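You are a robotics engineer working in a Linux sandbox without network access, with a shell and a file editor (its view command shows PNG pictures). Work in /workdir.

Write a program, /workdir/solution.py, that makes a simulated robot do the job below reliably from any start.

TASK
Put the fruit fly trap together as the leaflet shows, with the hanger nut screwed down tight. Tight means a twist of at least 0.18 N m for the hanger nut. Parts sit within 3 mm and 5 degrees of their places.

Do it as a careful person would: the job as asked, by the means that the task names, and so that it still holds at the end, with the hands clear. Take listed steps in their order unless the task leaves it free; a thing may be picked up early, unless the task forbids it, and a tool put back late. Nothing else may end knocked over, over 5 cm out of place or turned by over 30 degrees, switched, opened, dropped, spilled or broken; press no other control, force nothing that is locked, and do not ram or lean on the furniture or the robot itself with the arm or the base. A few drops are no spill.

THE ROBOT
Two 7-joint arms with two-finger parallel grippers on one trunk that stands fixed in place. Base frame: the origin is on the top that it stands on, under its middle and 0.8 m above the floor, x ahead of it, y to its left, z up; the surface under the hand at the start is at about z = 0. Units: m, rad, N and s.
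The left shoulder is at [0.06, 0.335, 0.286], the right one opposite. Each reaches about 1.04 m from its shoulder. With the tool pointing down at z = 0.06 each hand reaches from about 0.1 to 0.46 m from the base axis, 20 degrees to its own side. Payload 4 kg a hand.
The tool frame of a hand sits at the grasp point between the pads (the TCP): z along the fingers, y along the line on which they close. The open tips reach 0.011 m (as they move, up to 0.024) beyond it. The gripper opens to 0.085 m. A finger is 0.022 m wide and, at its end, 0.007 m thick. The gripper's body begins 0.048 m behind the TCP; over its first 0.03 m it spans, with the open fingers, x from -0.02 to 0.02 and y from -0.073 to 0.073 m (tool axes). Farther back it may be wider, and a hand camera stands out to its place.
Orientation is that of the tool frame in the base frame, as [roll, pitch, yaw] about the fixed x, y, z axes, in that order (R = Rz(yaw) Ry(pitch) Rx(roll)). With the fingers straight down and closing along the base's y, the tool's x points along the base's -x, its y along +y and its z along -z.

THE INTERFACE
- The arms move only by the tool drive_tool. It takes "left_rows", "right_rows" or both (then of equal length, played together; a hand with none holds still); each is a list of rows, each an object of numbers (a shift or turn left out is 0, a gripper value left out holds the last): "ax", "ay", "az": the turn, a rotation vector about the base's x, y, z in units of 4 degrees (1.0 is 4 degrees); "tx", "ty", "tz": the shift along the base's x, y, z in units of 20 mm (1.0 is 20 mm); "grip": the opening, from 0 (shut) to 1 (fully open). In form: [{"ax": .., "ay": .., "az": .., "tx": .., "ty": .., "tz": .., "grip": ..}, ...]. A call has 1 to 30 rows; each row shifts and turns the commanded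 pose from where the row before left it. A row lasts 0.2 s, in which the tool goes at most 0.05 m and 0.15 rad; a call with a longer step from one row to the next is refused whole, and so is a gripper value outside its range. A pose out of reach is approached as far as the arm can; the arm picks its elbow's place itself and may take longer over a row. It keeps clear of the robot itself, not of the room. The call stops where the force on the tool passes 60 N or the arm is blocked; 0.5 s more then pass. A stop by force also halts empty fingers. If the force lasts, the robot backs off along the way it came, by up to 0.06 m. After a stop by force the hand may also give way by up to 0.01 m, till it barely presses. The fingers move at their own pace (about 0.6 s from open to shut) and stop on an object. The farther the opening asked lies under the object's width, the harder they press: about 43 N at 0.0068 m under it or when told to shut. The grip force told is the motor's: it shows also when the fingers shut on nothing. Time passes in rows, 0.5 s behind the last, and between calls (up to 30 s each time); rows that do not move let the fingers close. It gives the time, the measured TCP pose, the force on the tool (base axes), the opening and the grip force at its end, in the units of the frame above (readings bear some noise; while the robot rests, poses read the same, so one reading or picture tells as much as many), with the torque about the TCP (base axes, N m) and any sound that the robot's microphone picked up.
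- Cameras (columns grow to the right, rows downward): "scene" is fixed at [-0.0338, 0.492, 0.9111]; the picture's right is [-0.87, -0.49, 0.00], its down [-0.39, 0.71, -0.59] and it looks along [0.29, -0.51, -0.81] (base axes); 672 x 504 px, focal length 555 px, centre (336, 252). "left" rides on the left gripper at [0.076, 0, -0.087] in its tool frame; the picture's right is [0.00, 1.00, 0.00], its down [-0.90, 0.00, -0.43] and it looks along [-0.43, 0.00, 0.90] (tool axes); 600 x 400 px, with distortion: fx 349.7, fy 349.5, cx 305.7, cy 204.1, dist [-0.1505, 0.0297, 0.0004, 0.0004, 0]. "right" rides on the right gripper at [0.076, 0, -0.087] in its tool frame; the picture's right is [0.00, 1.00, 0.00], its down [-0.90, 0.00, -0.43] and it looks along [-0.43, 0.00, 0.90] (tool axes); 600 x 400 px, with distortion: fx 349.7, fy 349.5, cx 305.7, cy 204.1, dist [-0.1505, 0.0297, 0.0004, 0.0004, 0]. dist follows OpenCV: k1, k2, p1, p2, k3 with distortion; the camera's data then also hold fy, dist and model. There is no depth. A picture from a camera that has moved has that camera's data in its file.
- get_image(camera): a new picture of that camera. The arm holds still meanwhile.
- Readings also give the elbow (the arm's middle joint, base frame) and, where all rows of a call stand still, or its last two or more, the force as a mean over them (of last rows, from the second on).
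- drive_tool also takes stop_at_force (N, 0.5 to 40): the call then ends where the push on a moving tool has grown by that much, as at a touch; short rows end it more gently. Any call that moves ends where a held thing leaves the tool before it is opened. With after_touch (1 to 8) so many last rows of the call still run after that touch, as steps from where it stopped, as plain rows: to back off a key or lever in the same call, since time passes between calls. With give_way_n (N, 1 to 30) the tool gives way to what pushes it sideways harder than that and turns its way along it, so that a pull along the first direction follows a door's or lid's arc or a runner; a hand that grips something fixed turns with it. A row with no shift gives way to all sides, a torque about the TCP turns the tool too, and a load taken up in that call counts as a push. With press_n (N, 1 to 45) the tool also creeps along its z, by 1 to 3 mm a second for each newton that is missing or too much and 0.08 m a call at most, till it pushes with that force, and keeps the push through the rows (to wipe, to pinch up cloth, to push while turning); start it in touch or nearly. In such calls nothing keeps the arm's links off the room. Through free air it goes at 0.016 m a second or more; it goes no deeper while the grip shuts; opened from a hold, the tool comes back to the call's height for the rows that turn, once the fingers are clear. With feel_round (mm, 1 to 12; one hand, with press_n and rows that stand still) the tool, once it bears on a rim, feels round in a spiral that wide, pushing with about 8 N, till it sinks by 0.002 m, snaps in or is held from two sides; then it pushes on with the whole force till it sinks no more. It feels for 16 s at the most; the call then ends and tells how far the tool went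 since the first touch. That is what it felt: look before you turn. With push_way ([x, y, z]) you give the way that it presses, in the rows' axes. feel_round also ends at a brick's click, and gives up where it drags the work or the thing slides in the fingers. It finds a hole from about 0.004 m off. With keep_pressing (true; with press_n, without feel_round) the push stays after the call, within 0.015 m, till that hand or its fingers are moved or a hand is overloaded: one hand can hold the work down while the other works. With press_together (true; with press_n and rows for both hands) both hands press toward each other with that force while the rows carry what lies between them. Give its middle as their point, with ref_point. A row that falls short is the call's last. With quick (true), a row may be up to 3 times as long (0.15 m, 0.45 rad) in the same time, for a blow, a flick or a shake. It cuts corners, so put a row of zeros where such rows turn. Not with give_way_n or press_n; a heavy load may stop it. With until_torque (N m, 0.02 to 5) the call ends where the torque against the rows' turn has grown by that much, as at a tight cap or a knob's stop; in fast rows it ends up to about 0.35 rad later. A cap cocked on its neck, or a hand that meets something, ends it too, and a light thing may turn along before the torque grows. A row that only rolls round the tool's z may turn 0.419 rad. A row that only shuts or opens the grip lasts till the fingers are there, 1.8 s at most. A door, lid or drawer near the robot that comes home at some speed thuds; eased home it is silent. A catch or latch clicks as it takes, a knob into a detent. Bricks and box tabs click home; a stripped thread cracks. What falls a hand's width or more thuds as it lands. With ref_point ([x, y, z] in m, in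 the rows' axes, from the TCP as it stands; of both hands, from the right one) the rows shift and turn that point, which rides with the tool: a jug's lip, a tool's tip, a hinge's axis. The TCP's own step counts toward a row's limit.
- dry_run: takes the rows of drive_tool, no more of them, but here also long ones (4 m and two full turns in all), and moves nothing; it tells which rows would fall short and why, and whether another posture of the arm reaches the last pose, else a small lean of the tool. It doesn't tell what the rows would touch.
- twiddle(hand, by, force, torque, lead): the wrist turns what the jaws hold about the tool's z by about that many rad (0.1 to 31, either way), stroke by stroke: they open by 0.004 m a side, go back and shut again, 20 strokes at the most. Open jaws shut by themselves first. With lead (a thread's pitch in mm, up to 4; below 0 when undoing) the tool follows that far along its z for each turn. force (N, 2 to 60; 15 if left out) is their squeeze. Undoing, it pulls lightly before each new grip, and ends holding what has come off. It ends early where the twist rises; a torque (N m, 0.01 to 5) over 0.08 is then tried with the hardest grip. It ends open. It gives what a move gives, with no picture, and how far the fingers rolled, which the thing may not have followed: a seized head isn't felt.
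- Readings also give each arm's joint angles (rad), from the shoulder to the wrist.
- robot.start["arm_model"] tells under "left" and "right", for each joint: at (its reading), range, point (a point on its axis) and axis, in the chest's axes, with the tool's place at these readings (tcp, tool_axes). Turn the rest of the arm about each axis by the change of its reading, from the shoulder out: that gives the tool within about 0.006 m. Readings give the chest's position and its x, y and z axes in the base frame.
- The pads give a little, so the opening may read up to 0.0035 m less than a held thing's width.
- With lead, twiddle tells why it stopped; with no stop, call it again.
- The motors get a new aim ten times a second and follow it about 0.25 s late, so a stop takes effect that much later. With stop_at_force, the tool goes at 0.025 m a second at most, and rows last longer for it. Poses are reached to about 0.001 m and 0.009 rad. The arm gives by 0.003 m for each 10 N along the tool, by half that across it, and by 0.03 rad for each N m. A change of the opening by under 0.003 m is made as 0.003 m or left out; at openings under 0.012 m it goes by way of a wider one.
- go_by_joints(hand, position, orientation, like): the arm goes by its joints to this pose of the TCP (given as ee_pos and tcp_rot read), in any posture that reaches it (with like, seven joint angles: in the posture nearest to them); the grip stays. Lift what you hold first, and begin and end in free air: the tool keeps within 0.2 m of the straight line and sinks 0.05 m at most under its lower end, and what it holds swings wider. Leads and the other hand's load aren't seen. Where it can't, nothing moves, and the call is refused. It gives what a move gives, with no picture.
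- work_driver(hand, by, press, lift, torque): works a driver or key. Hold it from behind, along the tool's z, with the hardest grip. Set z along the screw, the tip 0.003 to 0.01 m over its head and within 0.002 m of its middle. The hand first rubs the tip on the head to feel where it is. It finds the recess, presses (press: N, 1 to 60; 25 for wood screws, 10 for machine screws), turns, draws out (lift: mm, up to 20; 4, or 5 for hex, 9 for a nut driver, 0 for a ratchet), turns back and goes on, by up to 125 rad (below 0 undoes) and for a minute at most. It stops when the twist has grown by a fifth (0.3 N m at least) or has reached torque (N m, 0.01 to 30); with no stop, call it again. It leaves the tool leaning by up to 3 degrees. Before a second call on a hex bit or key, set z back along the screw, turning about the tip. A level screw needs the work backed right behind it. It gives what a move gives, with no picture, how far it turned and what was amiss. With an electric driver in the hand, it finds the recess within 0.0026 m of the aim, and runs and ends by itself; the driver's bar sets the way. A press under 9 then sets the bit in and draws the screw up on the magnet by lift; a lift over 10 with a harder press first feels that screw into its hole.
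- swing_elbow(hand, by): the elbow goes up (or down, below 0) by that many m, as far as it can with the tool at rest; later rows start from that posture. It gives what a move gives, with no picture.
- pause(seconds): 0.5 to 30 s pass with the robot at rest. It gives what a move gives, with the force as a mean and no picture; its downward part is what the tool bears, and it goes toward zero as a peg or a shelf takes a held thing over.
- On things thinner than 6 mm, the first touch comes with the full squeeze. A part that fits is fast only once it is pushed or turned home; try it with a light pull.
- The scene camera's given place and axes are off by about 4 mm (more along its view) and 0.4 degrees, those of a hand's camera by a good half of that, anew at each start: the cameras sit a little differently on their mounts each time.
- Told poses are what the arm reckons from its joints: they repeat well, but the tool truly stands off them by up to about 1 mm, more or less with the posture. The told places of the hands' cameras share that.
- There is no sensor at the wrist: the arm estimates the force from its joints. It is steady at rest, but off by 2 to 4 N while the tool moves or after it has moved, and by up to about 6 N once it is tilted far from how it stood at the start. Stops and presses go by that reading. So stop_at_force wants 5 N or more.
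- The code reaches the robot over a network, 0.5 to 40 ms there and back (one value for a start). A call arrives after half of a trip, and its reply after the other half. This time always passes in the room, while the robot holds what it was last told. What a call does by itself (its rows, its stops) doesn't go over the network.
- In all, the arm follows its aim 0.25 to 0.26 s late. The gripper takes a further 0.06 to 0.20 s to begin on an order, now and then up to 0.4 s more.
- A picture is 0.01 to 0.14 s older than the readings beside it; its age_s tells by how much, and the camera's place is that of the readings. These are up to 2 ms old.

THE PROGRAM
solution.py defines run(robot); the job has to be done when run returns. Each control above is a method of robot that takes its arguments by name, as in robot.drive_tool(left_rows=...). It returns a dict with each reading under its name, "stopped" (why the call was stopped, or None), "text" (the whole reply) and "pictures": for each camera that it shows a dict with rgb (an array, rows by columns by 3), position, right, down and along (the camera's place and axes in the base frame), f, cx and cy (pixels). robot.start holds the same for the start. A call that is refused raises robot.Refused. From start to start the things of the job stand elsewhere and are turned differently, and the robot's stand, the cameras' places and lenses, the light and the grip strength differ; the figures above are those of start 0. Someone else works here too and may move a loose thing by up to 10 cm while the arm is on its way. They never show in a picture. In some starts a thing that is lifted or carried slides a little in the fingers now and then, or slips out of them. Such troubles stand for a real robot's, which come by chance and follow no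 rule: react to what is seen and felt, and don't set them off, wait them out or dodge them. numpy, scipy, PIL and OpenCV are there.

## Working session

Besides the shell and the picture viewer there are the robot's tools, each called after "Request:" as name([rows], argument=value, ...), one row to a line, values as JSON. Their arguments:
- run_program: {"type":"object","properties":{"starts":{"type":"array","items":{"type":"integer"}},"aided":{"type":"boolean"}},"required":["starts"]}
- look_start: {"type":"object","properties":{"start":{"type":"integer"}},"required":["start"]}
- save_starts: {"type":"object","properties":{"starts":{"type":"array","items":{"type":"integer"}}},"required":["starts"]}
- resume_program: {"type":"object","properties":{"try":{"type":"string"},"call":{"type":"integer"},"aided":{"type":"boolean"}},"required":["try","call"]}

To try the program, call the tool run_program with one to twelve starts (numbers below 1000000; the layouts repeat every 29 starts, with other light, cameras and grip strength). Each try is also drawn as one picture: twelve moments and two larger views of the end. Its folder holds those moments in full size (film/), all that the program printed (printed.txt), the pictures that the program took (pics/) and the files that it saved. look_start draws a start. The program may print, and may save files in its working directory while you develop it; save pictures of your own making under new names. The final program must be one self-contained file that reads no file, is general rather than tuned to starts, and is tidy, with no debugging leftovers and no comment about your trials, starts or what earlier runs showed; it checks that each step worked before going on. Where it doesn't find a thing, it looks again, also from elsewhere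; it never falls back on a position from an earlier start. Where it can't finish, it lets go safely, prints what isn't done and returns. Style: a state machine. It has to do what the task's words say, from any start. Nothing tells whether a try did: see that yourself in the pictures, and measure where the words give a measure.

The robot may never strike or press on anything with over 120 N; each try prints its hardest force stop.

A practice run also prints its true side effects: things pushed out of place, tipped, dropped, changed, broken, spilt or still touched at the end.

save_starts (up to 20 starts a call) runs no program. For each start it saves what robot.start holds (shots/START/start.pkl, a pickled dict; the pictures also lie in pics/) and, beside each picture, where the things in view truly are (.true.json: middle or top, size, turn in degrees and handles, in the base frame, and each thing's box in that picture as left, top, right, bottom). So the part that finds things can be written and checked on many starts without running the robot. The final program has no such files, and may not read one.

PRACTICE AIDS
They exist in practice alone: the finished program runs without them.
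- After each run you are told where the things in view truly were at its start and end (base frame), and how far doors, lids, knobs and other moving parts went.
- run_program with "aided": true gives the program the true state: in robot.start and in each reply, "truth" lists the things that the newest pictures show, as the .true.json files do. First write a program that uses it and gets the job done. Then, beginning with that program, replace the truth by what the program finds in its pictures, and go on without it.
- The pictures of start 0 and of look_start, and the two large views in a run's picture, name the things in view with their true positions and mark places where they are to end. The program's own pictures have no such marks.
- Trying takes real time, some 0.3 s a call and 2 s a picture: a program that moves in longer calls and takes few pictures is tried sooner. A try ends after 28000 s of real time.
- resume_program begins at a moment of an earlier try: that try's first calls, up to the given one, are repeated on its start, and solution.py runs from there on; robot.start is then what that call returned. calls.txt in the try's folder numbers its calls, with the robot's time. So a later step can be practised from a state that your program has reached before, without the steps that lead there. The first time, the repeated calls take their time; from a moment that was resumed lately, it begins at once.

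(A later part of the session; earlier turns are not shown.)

```bash
cd /workdir; cat > tab.py <<'E'
import json,glob,pickle,numpy as np
T={}
for s in range(29):
    d={}
    for c in ['scene','left','right']:
        for t in json.load(open(f'shots/{s}/pics/000_{c}.true.json'))['things']:
            d[t['name']]=t
    T[s]=d
names=sorted(set(n for d in T.values() for n in d))
print(names)
for n in ['trap base','trap work board','strainer disc','lure holder','lure ring','trap sleeve','entry plate','rain shield','hanger nut','trap leaflet']:
    print('==',n)
    for s in T:
        t=T[s].get(n)
        if t: print(s,t['centre'],t['size'],t['yaw'],t['tilt'],t['foot_top_z'])
        else: print(s,None)
for s in range(29):
    p=pickle.load(open(f'shots/{s}/start.pkl','rb'))
    c=p['pictures']['scene']
    print(s,p['left_ee_pos'],p['right_ee_pos'],c['position'],c['along'],c['f'],c['rgb'].shape,p['pictures']['left']['f'],p['pictures']['left']['rgb'].shape)
E
python3 tab.py
```

```text
['bottle cap', 'entry plate', 'full water bottle', 'hanger nut', 'lure holder', 'lure ring', 'measuring jug', 'measuring spoon', 'mycorrhizae pouch', 'part-used water bottle', 'plant label', 'potting scoop', 'pouch top', 'rain shield', 'sack top', 'strainer disc', 'trap base', 'trap leaflet', 'trap leaflet stand', 'trap sleeve', 'trap work board', 'worm castings sack']
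== trap base
0 [0.285, 0.005, 0.094] [0.098, 0.098, 0.157] -90.0 0 [0.015, 0.172]
1 [0.285, 0.055, 0.094] [0.098, 0.098, 0.157] -90.0 0 [0.015, 0.172]
2 [0.285, 0.055, 0.094] [0.098, 0.098, 0.157] -90.0 0 [0.015, 0.172]
3 [0.235, 0.055, 0.094] [0.098, 0.098, 0.157] -90.0 0 [0.015, 0.172]
4 [0.285, 0.055, 0.094] [0.098, 0.098, 0.157] -90.0 0 [0.015, 0.172]
5 [0.285, 0.105, 0.094] [0.098, 0.098, 0.157] -90.0 0 [0.015, 0.172]
6 [0.235, 0.005, 0.094] [0.098, 0.098, 0.157] -90.0 0 [0.015, 0.172]
7 [0.285, 0.055, 0.094] [0.098, 0.098, 0.157] -90.0 0 [0.015, 0.172]
8 [0.285, 0.055, 0.094] [0.098, 0.098, 0.157] -90.0 0 [0.015, 0.172]
9 [0.285, 0.055, 0.094] [0.098, 0.098, 0.157] -90.0 0 [0.015, 0.172]
10 [0.285, 0.105, 0.094] [0.098, 0.098, 0.157] -90.0 0 [0.015, 0.172]
11 [0.285, 0.155, 0.094] [0.098, 0.098, 0.157] -90.0 0 [0.015, 0.172]
12 [0.285, 0.055, 0.094] [0.098, 0.098, 0.157] -90.0 0 [0.015, 0.172]
13 [0.285, 0.005, 0.094] [0.098, 0.098, 0.157] -90.0 0 [0.015, 0.172]
14 [0.285, 0.055, 0.094] [0.098, 0.098, 0.157] -90.0 0 [0.015, 0.172]
15 [0.285, 0.005, 0.094] [0.098, 0.098, 0.157] -90.0 0 [0.015, 0.172]
16 [0.285, 0.055, 0.094] [0.098, 0.098, 0.157] -90.0 0 [0.015, 0.172]
17 [0.285, 0.055, 0.094] [0.098, 0.098, 0.157] -90.0 0 [0.015, 0.172]
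18 [0.235, 0.055, 0.094] [0.098, 0.098, 0.157] -90.0 0 [0.015, 0.172]
19 [0.235, 0.055, 0.094] [0.098, 0.098, 0.157] -90.0 0 [0.015, 0.172]
20 [0.285, 0.055, 0.094] [0.098, 0.098, 0.157] -90.0 0 [0.015, 0.172]
21 [0.285, 0.005, 0.094] [0.098, 0.098, 0.157] -90.0 0 [0.015, 0.172]
22 None
23 [0.285, 0.055, 0.094] [0.098, 0.098, 0.157] -90.0 0 [0.015, 0.172]
24 [0.285, 0.055, 0.094] [0.098, 0.098, 0.157] -90.0 0 [0.015, 0.172]
25 [0.235, 0.005, 0.094] [0.098, 0.098, 0.157] -90.0 0 [0.015, 0.172]
26 [0.285, 0.055, 0.094] [0.098, 0.098, 0.157] -90.0 0 [0.015, 0.172]
27 [0.285, 0.055, 0.094] [0.098, 0.098, 0.157] -90.0 0 [0.015, 0.172]
28 [0.285, 0.005, 0.094] [0.098, 0.098, 0.157] -90.0 0 [0.015, 0.172]
== trap work board
0 [0.285, 0.005, 0.008] [0.76, 0.19, 0.015] -90.0 0 [0.0, 0.015]
1 [0.285, 0.055, 0.008] [0.76, 0.19, 0.015] -90.0 0 [0.0, 0.015]
2 [0.285, 0.055, 0.008] [0.76, 0.19, 0.015] -90.0 0 [0.0, 0.015]
3 [0.235, 0.055, 0.008] [0.76, 0.19, 0.015] -90.0 0 [0.0, 0.015]
4 [0.285, 0.055, 0.008] [0.76, 0.19, 0.015] -90.0 0 [0.0, 0.015]
5 [0.285, 0.105, 0.008] [0.76, 0.19, 0.015] -90.0 0 [0.0, 0.015]
6 [0.235, 0.005, 0.008] [0.76, 0.19, 0.015] -90.0 0 [0.0, 0.015]
7 [0.285, 0.055, 0.008] [0.76, 0.19, 0.015] -90.0 0 [0.0, 0.015]
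8 [0.285, 0.055, 0.008] [0.76, 0.19, 0.015] -90.0 0 [0.0, 0.015]
9 [0.285, 0.055, 0.008] [0.76, 0.19, 0.015] -90.0 0 [0.0, 0.015]
10 [0.285, 0.105, 0.008] [0.76, 0.19, 0.015] -90.0 0 [0.0, 0.015]
11 [0.285, 0.155, 0.008] [0.76, 0.19, 0.015] -90.0 0 [0.0, 0.015]
12 None
13 [0.285, 0.005, 0.008] [0.76, 0.19, 0.015] -90.0 0 [0.0, 0.015]
14 [0.285, 0.055, 0.008] [0.76, 0.19, 0.015] -90.0 0 [0.0, 0.015]
15 None
16 [0.285, 0.055, 0.008] [0.76, 0.19, 0.015] -90.0 0 [0.0, 0.015]
17 None
18 [0.235, 0.055, 0.008] [0.76, 0.19, 0.015] -90.0 0 [0.0, 0.015]
19 None
20 [0.285, 0.055, 0.008] [0.76, 0.19, 0.015] -90.0 0 [0.0, 0.015]
21 None
22 None
23 [0.285, 0.055, 0.008] [0.76, 0.19, 0.015] -90.0 0 [0.0, 0.015]
24 [0.285, 0.055, 0.008] [0.76, 0.19, 0.015] -90.0 0 [0.0, 0.015]
25 [0.235, 0.005, 0.008] [0.76, 0.19, 0.015] -90.0 0 [0.0, 0.015]
26 [0.285, 0.055, 0.008] [0.76, 0.19, 0.015] -90.0 0 [0.0, 0.015]
27 [0.285, 0.055, 0.008] [0.76, 0.19, 0.015] -90.0 0 [0.0, 0.015]
28 None
== strainer disc
0 [0.285, -0.245, 0.027] [0.08, 0.08, 0.024] -90.0 0 [0.015, 0.039]
1 [0.231, -0.203, 0.027] [0.08, 0.08, 0.024] 24.0 0 [0.015, 0.039]
2 [0.285, -0.195, 0.027] [0.08, 0.08, 0.024] -90.0 0 [0.015, 0.039]
3 [0.19, -0.207, 0.027] [0.08, 0.08, 0.024] -127.0 0 [0.015, 0.039]
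4 None
5 [0.278, -0.132, 0.027] [0.08, 0.08, 0.024] 94.0 0 [0.015, 0.039]
6 [0.235, -0.245, 0.027] [0.08, 0.08, 0.024] -90.0 0 [0.015, 0.039]
7 [0.285, -0.195, 0.027] [0.08, 0.08, 0.024] -90.0 0 [0.015, 0.039]
8 [0.285, -0.195, 0.027] [0.08, 0.08, 0.024] -90.0 0 [0.015, 0.039]
9 [0.285, -0.195, 0.027] [0.08, 0.08, 0.024] -90.0 0 [0.015, 0.039]
10 [0.285, -0.145, 0.027] [0.08, 0.08, 0.024] -90.0 0 [0.015, 0.039]
11 [0.285, -0.095, 0.027] [0.08, 0.08, 0.024] -90.0 0 [0.015, 0.039]
12 [0.242, -0.195, 0.027] [0.08, 0.08, 0.024] 46.0 0 [0.015, 0.039]
13 [0.285, -0.245, 0.027] [0.08, 0.08, 0.024] -90.0 0 [0.015, 0.039]
14 [0.285, -0.195, 0.027] [0.08, 0.08, 0.024] -90.0 0 [0.015, 0.039]
15 [0.285, -0.245, 0.027] [0.08, 0.08, 0.024] -90.0 0 [0.015, 0.039]
16 [0.285, -0.195, 0.027] [0.08, 0.08, 0.024] -90.0 0 [0.015, 0.039]
17 [0.285, -0.195, 0.027] [0.08, 0.08, 0.024] -90.0 0 [0.015, 0.039]
18 [0.235, -0.195, 0.027] [0.08, 0.08, 0.024] -90.0 0 [0.015, 0.039]
19 [0.235, -0.195, 0.027] [0.08, 0.08, 0.024] -90.0 0 [0.015, 0.039]
20 [0.21, -0.201, 0.027] [0.08, 0.08, 0.024] 103.0 0 [0.015, 0.039]
21 [0.285, -0.245, 0.027] [0.08, 0.08, 0.024] -90.0 0 [0.015, 0.039]
22 [0.235, -0.245, 0.027] [0.08, 0.08, 0.024] -90.0 0 [0.015, 0.039]
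23 [0.285, -0.195, 0.027] [0.08, 0.08, 0.024] -90.0 0 [0.015, 0.039]
24 [0.285, -0.195, 0.027] [0.08, 0.08, 0.024] -90.0 0 [0.015, 0.039]
25 [0.193, -0.317, 0.027] [0.08, 0.08, 0.024] -10.0 0 [0.015, 0.039]
26 [0.285, -0.195, 0.027] [0.08, 0.08, 0.024] -90.0 0 [0.015, 0.039]
27 [0.282, -0.209, 0.027] [0.08, 0.08, 0.024] 8.0 0 [0.015, 0.039]
28 [0.204, -0.252, 0.027] [0.08, 0.08, 0.024] 139.0 0 [0.015, 0.039]
== lure holder
0 [0.33, -0.338, 0.025] [0.042, 0.042, 0.02] -90.0 0 [0.015, 0.035]
1 [0.33, -0.288, 0.025] [0.042, 0.042, 0.02] -90.0 0 [0.015, 0.035]
2 [0.33, -0.288, 0.025] [0.042, 0.042, 0.02] -90.0 0 [0.015, 0.035]
3 [0.28, -0.288, 0.025] [0.042, 0.042, 0.02] -90.0 0 [0.015, 0.035]
4 [0.33, -0.288, 0.025] [0.042, 0.042, 0.02] -90.0 0 [0.015, 0.035]
5 [0.33, -0.238, 0.025] [0.042, 0.042, 0.02] -90.0 0 [0.015, 0.035]
6 [0.28, -0.338, 0.025] [0.042, 0.042, 0.02] -90.0 0 [0.015, 0.035]
7 [0.181, -0.306, 0.021] [0.042, 0.042, 0.02] -95.0 38 [-0.001, 0.043]
8 [0.259, -0.286, 0.025] [0.042, 0.042, 0.02] -149.0 0 [0.015, 0.035]
9 [0.267, -0.283, 0.025] [0.042, 0.042, 0.02] -170.0 0 [0.015, 0.035]
10 [0.307, -0.231, 0.025] [0.042, 0.042, 0.02] -49.0 0 [0.015, 0.035]
11 [0.33, -0.188, 0.025] [0.042, 0.042, 0.02] -90.0 0 [0.015, 0.035]
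12 [0.33, -0.288, 0.025] [0.042, 0.042, 0.02] -90.0 0 [0.015, 0.035]
13 [0.194, -0.251, 0.025] [0.042, 0.042, 0.02] 0.0 0 [0.015, 0.035]
14 [0.33, -0.288, 0.025] [0.042, 0.042, 0.02] -90.0 0 [0.015, 0.035]
15 [0.193, -0.14, 0.025] [0.042, 0.042, 0.02] -37.0 0 [0.015, 0.035]
16 [0.192, -0.169, 0.025] [0.042, 0.042, 0.02] 60.0 0 [0.015, 0.035]
17 [0.179, -0.23, 0.02] [0.042, 0.042, 0.02] -56.0 34 [-0.005, 0.045]
18 None
19 [0.28, -0.288, 0.025] [0.042, 0.042, 0.02] -90.0 0 [0.015, 0.035]
20 [0.33, -0.288, 0.025] [0.042, 0.042, 0.02] -90.0 0 [0.015, 0.035]
21 [0.301, -0.33, 0.025] [0.042, 0.042, 0.02] -38.0 0 [0.015, 0.035]
22 [0.244, -0.35, 0.025] [0.042, 0.042, 0.02] -94.0 0 [0.015, 0.035]
23 [0.33, -0.288, 0.025] [0.042, 0.042, 0.02] -90.0 0 [0.015, 0.035]
24 [0.306, -0.284, 0.025] [0.042, 0.042, 0.02] -36.0 0 [0.015, 0.035]
25 [0.28, -0.338, 0.025] [0.042, 0.042, 0.02] -90.0 0 [0.015, 0.035]
26 [0.33, -0.288, 0.025] [0.042, 0.042, 0.02] -90.0 0 [0.015, 0.035]
27 [0.18, -0.275, 0.02] [0.042, 0.042, 0.02] -49.0 37 [-0.005, 0.046]
28 [0.33, -0.338, 0.025] [0.042, 0.042, 0.02] -90.0 0 [0.015, 0.035]
== lure ring
0 [0.155, -0.291, 0.015] [0.03, 0.03, 0.032] -73.0 90 [-0.005, 0.035]
1 [0.206, -0.29, 0.031] [0.03, 0.03, 0.032] 121.0 0 [0.015, 0.047]
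2 [0.157, -0.225, 0.015] [0.03, 0.03, 0.032] 86.0 90 [-0.007, 0.036]
3 [0.143, -0.067, 0.031] [0.03, 0.03, 0.032] -136.0 0 [0.015, 0.047]
4 [0.272, -0.278, 0.031] [0.03, 0.03, 0.032] 149.0 0 [0.015, 0.047]
5 [0.154, -0.194, 0.015] [0.03, 0.03, 0.032] -82.0 90 [-0.004, 0.033]
6 [0.157, -0.319, 0.031] [0.03, 0.03, 0.032] 25.0 0 [0.015, 0.047]
7 [0.243, -0.288, 0.031] [0.03, 0.03, 0.032] -90.0 0 [0.015, 0.047]
8 [0.15, -0.28, 0.015] [0.03, 0.03, 0.032] -88.0 90 [-0.004, 0.033]
9 [0.191, -0.245, 0.031] [0.03, 0.03, 0.032] -162.0 0 [0.015, 0.047]
10 [0.199, -0.172, 0.031] [0.03, 0.03, 0.032] -20.0 0 [0.015, 0.047]
11 [0.16, -0.163, 0.015] [0.03, 0.03, 0.032] -97.0 90 [-0.004, 0.035]
12 [0.157, -0.331, 0.015] [0.03, 0.03, 0.032] -84.0 90 [-0.006, 0.036]
13 [0.203, -0.307, 0.031] [0.03, 0.03, 0.032] -148.0 0 [0.015, 0.047]
14 [0.158, -0.268, 0.015] [0.03, 0.03, 0.032] -90.0 90 [-0.004, 0.033]
15 [0.154, -0.222, 0.015] [0.03, 0.03, 0.032] -82.0 90 [-0.004, 0.033]
16 [0.225, -0.302, 0.031] [0.03, 0.03, 0.032] -178.0 0 [0.015, 0.047]
17 [0.25, -0.269, 0.031] [0.03, 0.03, 0.032] 78.0 0 [0.015, 0.047]
18 [0.221, -0.278, 0.031] [0.03, 0.03, 0.032] 154.0 0 [0.015, 0.047]
19 [0.193, -0.288, 0.031] [0.03, 0.03, 0.032] -90.0 0 [0.015, 0.047]
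20 [0.206, -0.305, 0.031] [0.03, 0.03, 0.032] -90.0 0 [0.015, 0.047]
21 [0.148, -0.266, 0.015] [0.03, 0.03, 0.032] 87.0 90 [-0.004, 0.033]
22 [0.151, -0.202, 0.031] [0.03, 0.03, 0.032] 11.0 0 [0.015, 0.047]
23 [0.273, -0.271, 0.031] [0.03, 0.03, 0.032] -43.0 0 [0.015, 0.047]
24 [0.16, -0.233, 0.015] [0.03, 0.03, 0.032] -83.0 90 [-0.007, 0.036]
25 [0.109, -0.117, 0.015] [0.03, 0.03, 0.032] 88.0 90 [-0.004, 0.035]
26 None
27 [0.191, -0.108, 0.031] [0.03, 0.03, 0.032] -130.0 0 [0.015, 0.047]
28 [0.312, -0.218, 0.031] [0.03, 0.03, 0.032] 50.0 0 [0.015, 0.047]
== trap sleeve
0 [0.285, 0.133, 0.049] [0.09, 0.09, 0.068] -90.0 0 [0.015, 0.083]
1 [0.285, 0.183, 0.049] [0.09, 0.09, 0.068] -90.0 0 [0.015, 0.083]
2 [0.323, 0.195, 0.049] [0.09, 0.09, 0.068] -87.0 0 [0.015, 0.083]
3 [0.235, 0.183, 0.049] [0.09, 0.09, 0.068] -90.0 0 [0.015, 0.083]
4 [0.242, 0.173, 0.049] [0.09, 0.09, 0.068] -164.0 0 [0.015, 0.083]
5 [0.285, 0.233, 0.049] [0.09, 0.09, 0.068] -90.0 0 [0.015, 0.083]
6 [0.254, 0.147, 0.049] [0.09, 0.09, 0.068] -2.0 0 [0.015, 0.083]
7 [0.295, 0.193, 0.049] [0.09, 0.09, 0.068] -4.0 0 [0.015, 0.083]
8 [0.285, 0.183, 0.049] [0.09, 0.09, 0.068] -90.0 0 [0.015, 0.083]
9 [0.285, 0.183, 0.049] [0.09, 0.09, 0.068] -90.0 0 [0.015, 0.083]
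10 [0.253, 0.229, 0.049] [0.09, 0.09, 0.068] -30.0 0 [0.015, 0.083]
11 [0.285, 0.283, 0.049] [0.09, 0.09, 0.068] -90.0 0 [0.015, 0.083]
12 [0.274, 0.172, 0.049] [0.09, 0.09, 0.068] -179.0 0 [0.015, 0.083]
13 [0.232, 0.132, 0.049] [0.09, 0.09, 0.068] 130.0 0 [0.015, 0.083]
14 [0.285, 0.183, 0.049] [0.09, 0.09, 0.068] -90.0 0 [0.015, 0.083]
15 [0.226, 0.134, 0.049] [0.09, 0.09, 0.068] 177.0 0 [0.015, 0.083]
16 [0.285, 0.183, 0.049] [0.09, 0.09, 0.068] -90.0 0 [0.015, 0.083]
17 [0.228, 0.167, 0.049] [0.09, 0.09, 0.068] 87.0 0 [0.015, 0.083]
18 [0.16, 0.165, 0.049] [0.09, 0.09, 0.068] 179.0 0 [0.015, 0.083]
19 [0.189, 0.187, 0.049] [0.09, 0.09, 0.068] -100.0 0 [0.015, 0.083]
20 [0.228, 0.184, 0.049] [0.09, 0.09, 0.068] 108.0 0 [0.015, 0.083]
21 [0.285, 0.133, 0.049] [0.09, 0.09, 0.068] -90.0 0 [0.015, 0.083]
22 [0.2, 0.119, 0.049] [0.09, 0.09, 0.068] -79.0 0 [0.015, 0.083]
23 [0.266, 0.171, 0.049] [0.09, 0.09, 0.068] 97.0 0 [0.015, 0.083]
24 [0.231, 0.179, 0.049] [0.09, 0.09, 0.068] 160.0 0 [0.015, 0.083]
25 [0.204, 0.13, 0.049] [0.09, 0.09, 0.068] 55.0 0 [0.015, 0.083]
26 [0.213, 0.181, 0.049] [0.09, 0.09, 0.068] -135.0 0 [0.015, 0.083]
27 [0.285, 0.183, 0.049] [0.09, 0.09, 0.068] -90.0 0 [0.015, 0.083]
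28 [0.221, 0.123, 0.049] [0.09, 0.09, 0.068] -93.0 0 [0.015, 0.083]
== entry plate
0 [0.239, -0.124, 0.031] [0.096, 0.096, 0.032] 140.0 0 [0.015, 0.047]
1 [0.285, -0.075, 0.031] [0.096, 0.096, 0.032] -90.0 0 [0.015, 0.047]
2 [0.285, -0.075, 0.031] [0.096, 0.096, 0.032] -90.0 0 [0.015, 0.047]
3 [0.235, -0.075, 0.031] [0.096, 0.096, 0.032] -90.0 0 [0.015, 0.047]
4 [0.285, -0.075, 0.031] [0.096, 0.096, 0.032] -90.0 0 [0.015, 0.047]
5 [0.285, -0.025, 0.031] [0.096, 0.096, 0.032] -90.0 0 [0.015, 0.047]
6 [0.235, -0.125, 0.031] [0.096, 0.096, 0.032] -90.0 0 [0.015, 0.047]
7 [0.285, -0.075, 0.031] [0.096, 0.096, 0.032] -90.0 0 [0.015, 0.047]
8 [0.221, -0.076, 0.031] [0.096, 0.096, 0.032] 28.0 0 [0.015, 0.047]
9 [0.285, -0.075, 0.031] [0.096, 0.096, 0.032] -90.0 0 [0.015, 0.047]
10 [0.266, -0.022, 0.031] [0.096, 0.096, 0.032] 13.0 0 [0.015, 0.047]
11 [0.241, 0.02, 0.031] [0.096, 0.096, 0.032] -176.0 0 [0.015, 0.047]
12 [0.285, -0.075, 0.031] [0.096, 0.096, 0.032] -90.0 0 [0.015, 0.047]
13 [0.285, -0.125, 0.031] [0.096, 0.096, 0.032] -90.0 0 [0.015, 0.047]
14 [0.278, -0.082, 0.031] [0.096, 0.096, 0.032] -73.0 0 [0.015, 0.047]
15 [0.285, -0.125, 0.031] [0.096, 0.096, 0.032] -90.0 0 [0.015, 0.047]
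16 [0.219, -0.063, 0.031] [0.096, 0.096, 0.032] 101.0 0 [0.015, 0.047]
17 [0.261, -0.07, 0.031] [0.096, 0.096, 0.032] 169.0 0 [0.015, 0.047]
18 [0.235, -0.075, 0.031] [0.096, 0.096, 0.032] -90.0 0 [0.015, 0.047]
19 [0.198, -0.075, 0.031] [0.096, 0.096, 0.032] 33.0 0 [0.015, 0.047]
20 [0.285, -0.075, 0.031] [0.096, 0.096, 0.032] -90.0 0 [0.015, 0.047]
21 [0.285, -0.125, 0.031] [0.096, 0.096, 0.032] -90.0 0 [0.015, 0.047]
22 [0.235, -0.125, 0.031] [0.096, 0.096, 0.032] -90.0 0 [0.015, 0.047]
23 [0.285, -0.075, 0.031] [0.096, 0.096, 0.032] -90.0 0 [0.015, 0.047]
24 [0.285, -0.075, 0.031] [0.096, 0.096, 0.032] -90.0 0 [0.015, 0.047]
25 [0.235, -0.125, 0.031] [0.096, 0.096, 0.032] -90.0 0 [0.015, 0.047]
26 [0.285, -0.075, 0.031] [0.096, 0.096, 0.032] -90.0 0 [0.015, 0.047]
27 [0.285, -0.075, 0.031] [0.096, 0.096, 0.032] -90.0 0 [0.015, 0.047]
28 [0.285, -0.125, 0.031] [0.096, 0.096, 0.032] -90.0 0 [0.015, 0.047]
== rain shield
0 [0.295, 0.268, 0.033] [0.116, 0.116, 0.036] -90.0 0 [0.015, 0.051]
1 [0.295, 0.318, 0.033] [0.116, 0.116, 0.036] -90.0 0 [0.015, 0.051]
2 [0.295, 0.318, 0.033] [0.116, 0.116, 0.036] -90.0 0 [0.015, 0.051]
3 [0.245, 0.318, 0.033] [0.116, 0.116, 0.036] -90.0 0 [0.015, 0.051]
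4 [0.308, 0.309, 0.033] [0.116, 0.116, 0.036] 95.0 0 [0.015, 0.051]
5 [0.295, 0.368, 0.033] [0.116, 0.116, 0.036] -90.0 0 [0.015, 0.051]
6 [0.245, 0.268, 0.033] [0.116, 0.116, 0.036] -90.0 0 [0.015, 0.051]
7 [0.295, 0.318, 0.033] [0.116, 0.116, 0.036] -90.0 0 [0.015, 0.051]
8 [0.21, 0.307, 0.033] [0.116, 0.116, 0.036] -172.0 0 [0.015, 0.051]
9 [0.295, 0.318, 0.033] [0.116, 0.116, 0.036] -90.0 0 [0.015, 0.051]
10 [0.295, 0.368, 0.033] [0.116, 0.116, 0.036] -90.0 0 [0.015, 0.051]
11 [0.218, 0.433, 0.033] [0.116, 0.116, 0.036] 170.0 0 [0.015, 0.051]
12 [0.219, 0.303, 0.033] [0.116, 0.116, 0.036] 89.0 0 [0.015, 0.051]
13 [0.295, 0.268, 0.033] [0.116, 0.116, 0.036] -90.0 0 [0.015, 0.051]
14 [0.295, 0.318, 0.033] [0.116, 0.116, 0.036] -90.0 0 [0.015, 0.051]
15 None
16 [0.218, 0.309, 0.033] [0.116, 0.116, 0.036] 0.0 0 [0.015, 0.051]
17 [0.21, 0.314, 0.033] [0.116, 0.116, 0.036] -166.0 0 [0.015, 0.051]
18 [0.245, 0.318, 0.033] [0.116, 0.116, 0.036] -90.0 0 [0.015, 0.051]
19 [0.245, 0.318, 0.033] [0.116, 0.116, 0.036] -90.0 0 [0.015, 0.051]
20 [0.295, 0.318, 0.033] [0.116, 0.116, 0.036] -90.0 0 [0.015, 0.051]
21 [0.295, 0.268, 0.033] [0.116, 0.116, 0.036] -90.0 0 [0.015, 0.051]
22 [0.245, 0.268, 0.033] [0.116, 0.116, 0.036] -90.0 0 [0.015, 0.051]
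23 [0.295, 0.318, 0.033] [0.116, 0.116, 0.036] -90.0 0 [0.015, 0.051]
24 [0.295, 0.318, 0.033] [0.116, 0.116, 0.036] -90.0 0 [0.015, 0.051]
25 [0.245, 0.268, 0.033] [0.116, 0.116, 0.036] -90.0 0 [0.015, 0.051]
26 [0.295, 0.318, 0.033] [0.116, 0.116, 0.036] -90.0 0 [0.015, 0.051]
27 [0.271, 0.37, 0.033] [0.116, 0.116, 0.036] 152.0 0 [0.015, 0.051]
28 [0.295, 0.268, 0.033] [0.116, 0.116, 0.036] -90.0 0 [0.015, 0.051]
== hanger nut
0 [0.309, 0.364, 0.029] [0.028, 0.028, 0.037] 81.0 90 [0.015, 0.043]
1 None
2 [0.192, 0.471, 0.014] [0.028, 0.028, 0.037] 97.0 90 [-0.006, 0.034]
3 [0.158, 0.198, 0.029] [0.028, 0.028, 0.037] 64.0 90 [0.015, 0.043]
4 [0.34, 0.411, 0.029] [0.028, 0.028, 0.037] 73.0 90 [0.015, 0.043]
5 [0.268, 0.555, 0.014] [0.028, 0.028, 0.037] -101.0 90 [-0.003, 0.03]
6 [0.288, 0.38, 0.029] [0.028, 0.028, 0.037] 101.0 90 [0.015, 0.043]
7 None
8 [0.345, 0.32, 0.029] [0.028, 0.028, 0.037] 25.0 90 [0.015, 0.043]
9 [0.285, 0.405, 0.029] [0.028, 0.028, 0.037] -81.0 90 [0.015, 0.043]
10 [0.22, 0.488, 0.029] [0.028, 0.028, 0.037] 138.0 90 [0.015, 0.043]
11 [0.209, 0.22, 0.029] [0.028, 0.028, 0.037] -93.0 90 [0.015, 0.043]
12 None
13 [0.306, 0.364, 0.029] [0.028, 0.028, 0.037] 14.0 90 [0.015, 0.043]
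14 [0.267, 0.423, 0.029] [0.028, 0.028, 0.037] 133.0 90 [0.015, 0.043]
15 [0.341, 0.158, 0.029] [0.028, 0.028, 0.037] 117.0 90 [0.015, 0.043]
16 None
17 [0.34, 0.414, 0.029] [0.028, 0.028, 0.037] 176.0 90 [0.015, 0.043]
18 [0.149, 0.413, 0.029] [0.028, 0.028, 0.037] -152.0 90 [0.015, 0.043]
19 [0.156, 0.347, 0.029] [0.028, 0.028, 0.037] 96.0 90 [0.015, 0.043]
20 [0.291, 0.418, 0.029] [0.028, 0.028, 0.037] 16.0 90 [0.015, 0.043]
21 [0.208, 0.298, 0.029] [0.028, 0.028, 0.037] 54.0 90 [0.015, 0.043]
22 [0.26, 0.365, 0.029] [0.028, 0.028, 0.037] -21.0 90 [0.015, 0.043]
23 [0.22, 0.43, 0.029] [0.028, 0.028, 0.037] 62.0 90 [0.015, 0.043]
24 [0.31, 0.408, 0.029] [0.028, 0.028, 0.037] -32.0 90 [0.015, 0.043]
25 None
26 [0.32, 0.187, 0.029] [0.028, 0.028, 0.037] 32.0 90 [0.015, 0.043]
27 [0.202, 0.25, 0.029] [0.028, 0.028, 0.037] -95.0 90 [0.015, 0.043]
28 [0.353, 0.178, 0.029] [0.028, 0.028, 0.037] -1.0 90 [0.015, 0.043]
== trap leaflet
0 [0.483, 0.224, 0.167] [0.42, 0.193, 0.265] -91.0 0 [0.034, 0.299]
1 [0.483, 0.274, 0.167] [0.42, 0.193, 0.265] -91.0 0 [0.034, 0.299]
2 [0.483, 0.274, 0.167] [0.42, 0.193, 0.265] -91.0 0 [0.034, 0.299]
3 [0.433, 0.274, 0.167] [0.42, 0.193, 0.265] -91.0 0 [0.034, 0.299]
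4 [0.483, 0.274, 0.167] [0.42, 0.193, 0.265] -91.0 0 [0.034, 0.299]
5 [0.483, 0.324, 0.167] [0.42, 0.193, 0.265] -91.0 0 [0.034, 0.299]
6 [0.433, 0.224, 0.167] [0.42, 0.193, 0.265] -91.0 0 [0.034, 0.299]
7 [0.483, 0.274, 0.167] [0.42, 0.193, 0.265] -91.0 0 [0.034, 0.299]
8 [0.483, 0.274, 0.167] [0.42, 0.193, 0.265] -91.0 0 [0.034, 0.299]
9 [0.483, 0.274, 0.167] [0.42, 0.193, 0.265] -91.0 0 [0.034, 0.299]
10 [0.483, 0.324, 0.167] [0.42, 0.193, 0.265] -91.0 0 [0.034, 0.299]
11 [0.483, 0.374, 0.167] [0.42, 0.193, 0.265] -91.0 0 [0.034, 0.299]
12 [0.483, 0.274, 0.167] [0.42, 0.193, 0.265] -91.0 0 [0.034, 0.299]
13 [0.483, 0.224, 0.167] [0.42, 0.193, 0.265] -91.0 0 [0.034, 0.299]
14 [0.483, 0.274, 0.167] [0.42, 0.193, 0.265] -91.0 0 [0.034, 0.299]
15 [0.483, 0.224, 0.167] [0.42, 0.193, 0.265] -91.0 0 [0.034, 0.299]
16 [0.483, 0.274, 0.167] [0.42, 0.193, 0.265] -91.0 0 [0.034, 0.299]
17 [0.483, 0.274, 0.167] [0.42, 0.193, 0.265] -91.0 0 [0.034, 0.299]
18 [0.433, 0.274, 0.167] [0.42, 0.193, 0.265] -91.0 0 [0.034, 0.299]
19 [0.433, 0.274, 0.167] [0.42, 0.193, 0.265] -91.0 0 [0.034, 0.299]
20 [0.483, 0.274, 0.167] [0.42, 0.193, 0.265] -91.0 0 [0.034, 0.299]
21 [0.483, 0.224, 0.167] [0.42, 0.193, 0.265] -91.0 0 [0.034, 0.299]
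22 [0.433, 0.224, 0.167] [0.42, 0.193, 0.265] -91.0 0 [0.034, 0.299]
23 [0.483, 0.274, 0.167] [0.42, 0.193, 0.265] -91.0 0 [0.034, 0.299]
24 [0.483, 0.274, 0.167] [0.42, 0.193, 0.265] -91.0 0 [0.034, 0.299]
25 [0.433, 0.224, 0.167] [0.42, 0.193, 0.265] -91.0 0 [0.034, 0.299]
26 [0.483, 0.274, 0.167] [0.42, 0.193, 0.265] -91.0 0 [0.034, 0.299]
27 [0.483, 0.274, 0.167] [0.42, 0.193, 0.265] -91.0 0 [0.034, 0.299]
28 [0.483, 0.224, 0.167] [0.42, 0.193, 0.265] -91.0 0 [0.034, 0.299]
0 [0.4434, 0.1221, 0.2886] [0.3668, -0.2768, 0.3271] [-0.0338  0.492   0.9111] [ 0.2857 -0.5147 -0.8084] 555.2 (504, 672, 3) 349.7 (400, 600, 3)
1 [0.4442, 0.1183, 0.2643] [0.4967, -0.2212, 0.307] [-0.3586  0.9552  0.9126] [ 0.4489 -0.6845 -0.5745] 692.4 (504, 672, 3) 349.7 (400, 600, 3)
2 [0.4183, 0.1906, 0.3546] [0.4308, -0.1613, 0.3192] [-0.1854 -0.3479  0.9096] [ 0.4342  0.3801 -0.8167] 543.3 (504, 672, 3) 349.7 (400, 600, 3)
3 [0.3642, 0.0935, 0.3497] [0.4005, -0.227, 0.3558] [-0.4979 -0.6813  0.9484] [ 0.5387  0.5711 -0.6195] 692.4 (504, 672, 3) 349.7 (400, 600, 3)
4 [0.4457, 0.1122, 0.2892] [0.4256, -0.1729, 0.3707] [-0.7698 -0.8973  1.1179] [ 0.6307  0.5253 -0.5713] 692.4 (504, 672, 3) 349.7 (400, 600, 3)
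5 [0.375, 0.2664, 0.3186] [0.363, -0.099, 0.3497] [-0.2293 -0.2813  0.9254] [ 0.471   0.3433 -0.8126] 580.1 (504, 672, 3) 349.7 (400, 600, 3)
6 [0.369, 0.0736, 0.3253] [0.4532, -0.3006, 0.2647] [-0.4771 -0.8914  1.3934] [ 0.4539  0.4956 -0.7405] 692.4 (504, 672, 3) 349.7 (400, 600, 3)
7 [0.438, 0.1398, 0.2969] [0.4737, -0.2672, 0.2661] [-0.3597  1.0147  1.3608] [ 0.3595 -0.5821 -0.7293] 692.4 (504, 672, 3) 349.7 (400, 600, 3)
8 [0.3684, 0.0757, 0.3665] [0.4493, -0.3057, 0.333] [-0.2794  0.9131  1.5413] [ 0.3247 -0.5088 -0.7973] 692.4 (504, 672, 3) 349.7 (400, 600, 3)
9 [0.4378, 0.1402, 0.2977] [0.4713, -0.2707, 0.3582] [-0.0832 -0.3874  0.9292] [ 0.4036  0.342  -0.8486] 490.8 (504, 672, 3) 349.7 (400, 600, 3)
10 [0.4039, 0.2202, 0.3367] [0.3621, -0.1008, 0.3671] [-0.0795 -0.3932  0.8935] [ 0.2627  0.5616 -0.7846] 570.6 (504, 672, 3) 349.7 (400, 600, 3)
11 [0.4025, 0.2225, 0.3592] [0.4459, -0.1115, 0.3324] [-0.3397 -0.4167  1.1491] [ 0.4585  0.4065 -0.7903] 692.4 (504, 672, 3) 349.7 (400, 600, 3)
12 [0.4921, 0.2307, 0.3161] [0.4304, -0.1611, 0.3631] [-0.3451  0.9756  0.8569] [ 0.4429 -0.7155 -0.5403] 692.4 (504, 672, 3) 349.7 (400, 600, 3)
13 [0.4425, 0.1242, 0.2689] [0.431, -0.3321, 0.3215] [-0.8586 -1.4452  1.3464] [ 0.5183  0.6568 -0.5478] 692.4 (504, 672, 3) 349.7 (400, 600, 3)
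14 [0.4432, 0.1232, 0.3019] [0.4276, -0.1683, 0.2872] [-0.0815  0.0113  1.0455] [ 0.2621  0.0747 -0.9621] 555.0 (504, 672, 3) 349.7 (400, 600, 3)
15 [0.4564, 0.0575, 0.3733] [0.4434, -0.4432, 0.282] [-0.8287  1.5727  1.3134] [ 0.4846 -0.7181 -0.4994] 692.4 (504, 672, 3) 349.7 (400, 600, 3)
16 [0.4298, 0.1634, 0.3423] [0.5046, -0.2025, 0.2781] [-0.1968  0.9073  1.0362] [ 0.3276 -0.6451 -0.6903] 692.4 (504, 672, 3) 349.7 (400, 600, 3)
17 [0.49, 0.2354, 0.3244] [0.4949, -0.2246, 0.2684] [-0.1534  0.8583  1.0458] [ 0.3116 -0.6175 -0.7222] 692.4 (504, 672, 3) 349.7 (400, 600, 3)
18 [0.4442, 0.1179, 0.308] [0.5038, -0.2028, 0.2774] [-0.5148 -1.3601  0.6617] [ 0.4358  0.8453 -0.3091] 692.4 (504, 672, 3) 349.7 (400, 600, 3)
19 [0.4446, 0.1171, 0.2853] [0.4106, -0.2073, 0.3656] [-0.0434  0.722   0.7213] [ 0.2902 -0.7171 -0.6336] 545.8 (504, 672, 3) 349.7 (400, 600, 3)
20 [0.3582, 0.1149, 0.3656] [0.4245, -0.1773, 0.2961] [-0.6255 -0.9175  1.2432] [ 0.4957  0.578  -0.6482] 692.4 (504, 672, 3) 349.7 (400, 600, 3)
21 [0.458, 0.0419, 0.3739] [0.3616, -0.2838, 0.342] [-0.2154  0.916   0.9184] [ 0.35   -0.7157 -0.6044] 692.4 (504, 672, 3) 349.7 (400, 600, 3)
22 [0.5371, 0.082, 0.2881] [0.4737, -0.2649, 0.2821] [-0.1111  0.5099  0.841 ] [ 0.3349 -0.5259 -0.7819] 513.9 (504, 672, 3) 349.7 (400, 600, 3)
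23 [0.4334, 0.1542, 0.3419] [0.4844, -0.2453, 0.2927] [-0.1105 -0.3983  0.8826] [ 0.3704  0.4689 -0.8018] 545.4 (504, 672, 3) 349.7 (400, 600, 3)
24 [0.4281, 0.1672, 0.3454] [0.4261, -0.1721, 0.3232] [-0.0485 -0.0267  1.0475] [ 0.2508  0.0756 -0.9651] 527.7 (504, 672, 3) 349.7 (400, 600, 3)
25 [0.4313, 0.1586, 0.3142] [0.4497, -0.3057, 0.3276] [-0.5629  0.8487  1.4472] [ 0.4513 -0.5072 -0.7342] 692.4 (504, 672, 3) 349.7 (400, 600, 3)
26 [0.4553, 0.065, 0.3736] [0.4651, -0.2812, 0.3198] [-0.1259 -0.4144  0.8855] [ 0.441   0.3936 -0.8066] 534.4 (504, 672, 3) 349.7 (400, 600, 3)
27 [0.4416, 0.1281, 0.3137] [0.4166, -0.1959, 0.3607] [-0.0809 -0.0064  1.0231] [ 0.3118  0.0618 -0.9481] 598.3 (504, 672, 3) 349.7 (400, 600, 3)
28 [0.4541, 0.0705, 0.3677] [0.4149, -0.3512, 0.3103] [-0.2669  0.4826  0.7713] [ 0.5865 -0.5308 -0.6118] 570.7 (504, 672, 3) 349.7 (400, 600, 3)
```

```bash
cd /workdir; mkdir -p v; cat > mont.py <<'E'
import sys,cv2,numpy as np
def mont(files,out,cols=2,scale=1.0):
    ims=[cv2.imread(f) if isinstance(f,str) else f for f in files]
    ims=[cv2.resize(i,None,fx=scale,fy=scale,interpolation=cv2.INTER_CUBIC if scale>1 else cv2.INTER_AREA) for i in ims]
    h=max(i.shape[0] for i in ims);w=max(i.shape[1] for i in ims)
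    rows=(len(ims)+cols-1)//cols
    M=np.zeros((rows*h,cols*w,3),np.uint8)
    for k,i in enumerate(ims):
        M[k//cols*h:k//cols*h+i.shape[0],k%cols*w:k%cols*w+i.shape[1]]=i
    cv2.imwrite(out,M)
if __name__=='__main__':
    mont(sys.argv[4:],sys.argv[1],int(sys.argv[2]),float(sys.argv[3]))
E
python3 mont.py v/a.png 2 1.2 shots/14/pics/000_scene.png shots/24/pics/000_scene.png shots/27/pics/000_scene.png shots/2/pics/000_scene.png
```

```text
(no output)
```

View /workdir/v/a.png

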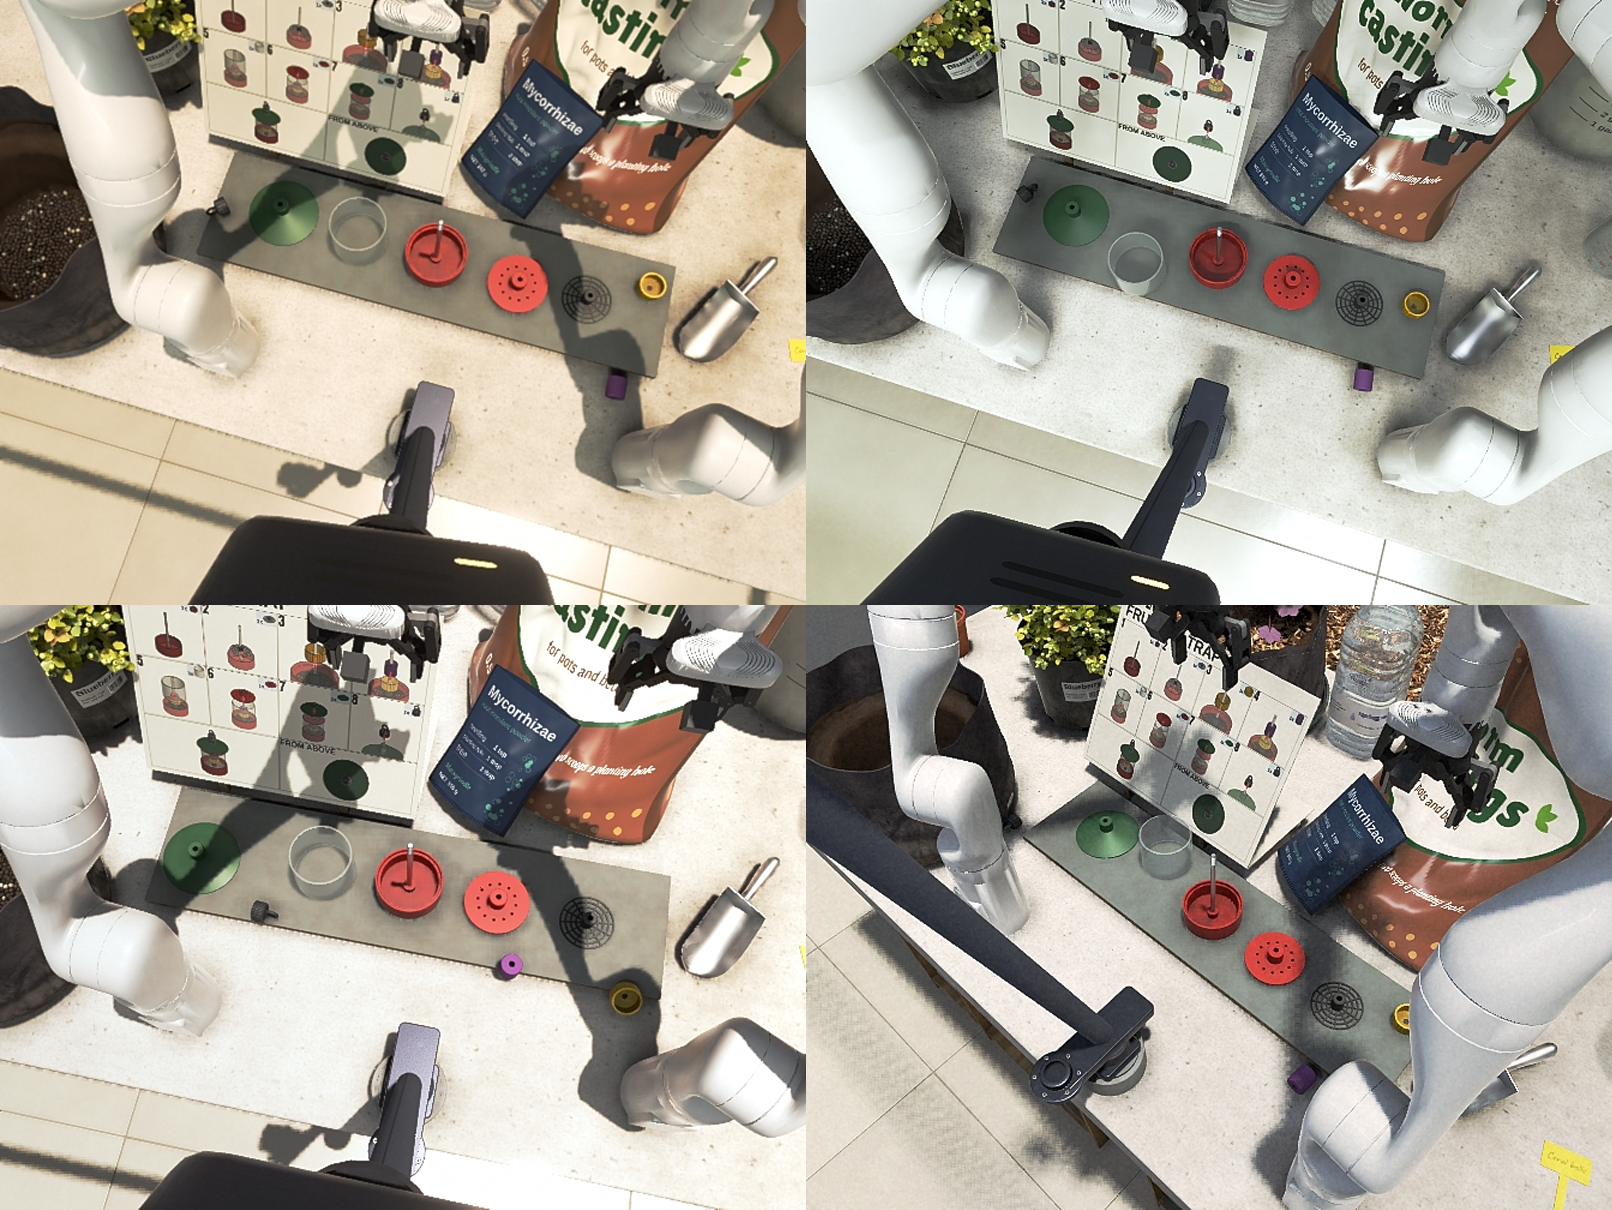

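```bash
cd /workdir; cat > devlib.py <<'E'
import numpy as np, pickle, math
from scipy.spatial.transform import Rotation as Rot
DOWN=np.diag([-1.,1,-1])
def rz(a): return Rot.from_euler('z',a,degrees=True).as_matrix()
def ry(a): return Rot.from_euler('y',a,degrees=True).as_matrix()
def rx(a): return Rot.from_euler('x',a,degrees=True).as_matrix()
def ori(yaw,tilt):
    # tilt>0: fingers lean forward (away from camera side); camera goes low
    return rz(yaw)@ry(-tilt)@DOWN
class Dev:
    def __init__(s,robot):
        s.r=robot; s.last=robot.start; s.n=0
    def pose(s,h):
        return np.array(s.last[h+'_ee_pos']),Rot.from_euler('xyz',s.last[h+'_tcp_rot']).as_matrix()
    def call(s,name,**k):
        s.last=getattr(s.r,name)(**k); return s.last
    def move(s,h,p,R=None,grip=None,step=0.03,astep=0.12,**k):
        p0,R0=s.pose(h)
        if R is None: R=R0
        d=np.array(p)-p0; w=Rot.from_matrix(R@R0.T).as_rotvec()
        n=max(1,int(math.ceil(max(np.linalg.norm(d)/step,np.linalg.norm(w)/astep))))
        row=dict(zip(['tx','ty','tz'],(d/n/0.02).tolist())); row.update(zip(['ax','ay','az'],(np.degrees(w)/n/4).tolist()))
        if grip is not None: row['grip']=grip
        while n>0:
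            m=min(n,30); n-=m
            s.call('drive_tool',**{h+'_rows':[row]*m},**k)
            if s.last['stopped']: print('STOP',s.last['stopped']); break
        q,Q=s.pose(h)
        print(h,'at',q,'err mm',np.round((q-p)*1e3,1),'deg',round(np.degrees(Rot.from_matrix(Q@R.T).magnitude()),2),'F',s.last[h+'_contact_force'],'open',s.last[h+'_opening'],s.last[h+'_finger_force'],'j',s.last[h+'_joint angles'])
    def grip(s,h,g):
        s.call('drive_tool',**{h+'_rows':[{'grip':g}]})
        print('grip',s.last[h+'_opening'],s.last[h+'_finger_force'])
    def cam(s,h,target,dist,yaw,elev,**k):
        # camera looks at target from dist; elev = degrees from vertical
        R=ori(yaw,elev-25.5)
        a=R@np.array([-0.4307,0,0.9026])
        c=np.array(target)-a*dist
        s.move(h,c-R@np.array([0.076,0,-0.087]),R,**k)
    def pic(s,c,name=None):
        r=s.r.get_image(camera=c); s.n+=1
        pickle.dump(r,open(f'{name or s.n}.pkl','wb'))
        return r
E
cat > solution.py <<'E'
import sys; sys.path.insert(0,'/workdir')
from devlib import *
def run(robot):
    d=Dev(robot)
    d.move('left',[0.30,0.2,0.36])
    print(d.last['text']); print(d.last.keys(), d.last.get('pictures',{}).keys())
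    d.cam('left',[0.483,0.274,0.167],0.33,0,54); r=d.pic('left')
    print(r['text'], r.keys())
    for y in (0.17,0.37):
        for (x,z) in ((0.52,0.22),(0.47,0.15)):
            d.cam('left',[x,y,z],0.2,0,54); d.pic('left')
    d.move('left',[0.30,0.25,0.36],ori(0,0))
    d.pic('scene')
E
```

```text
(no output)
```

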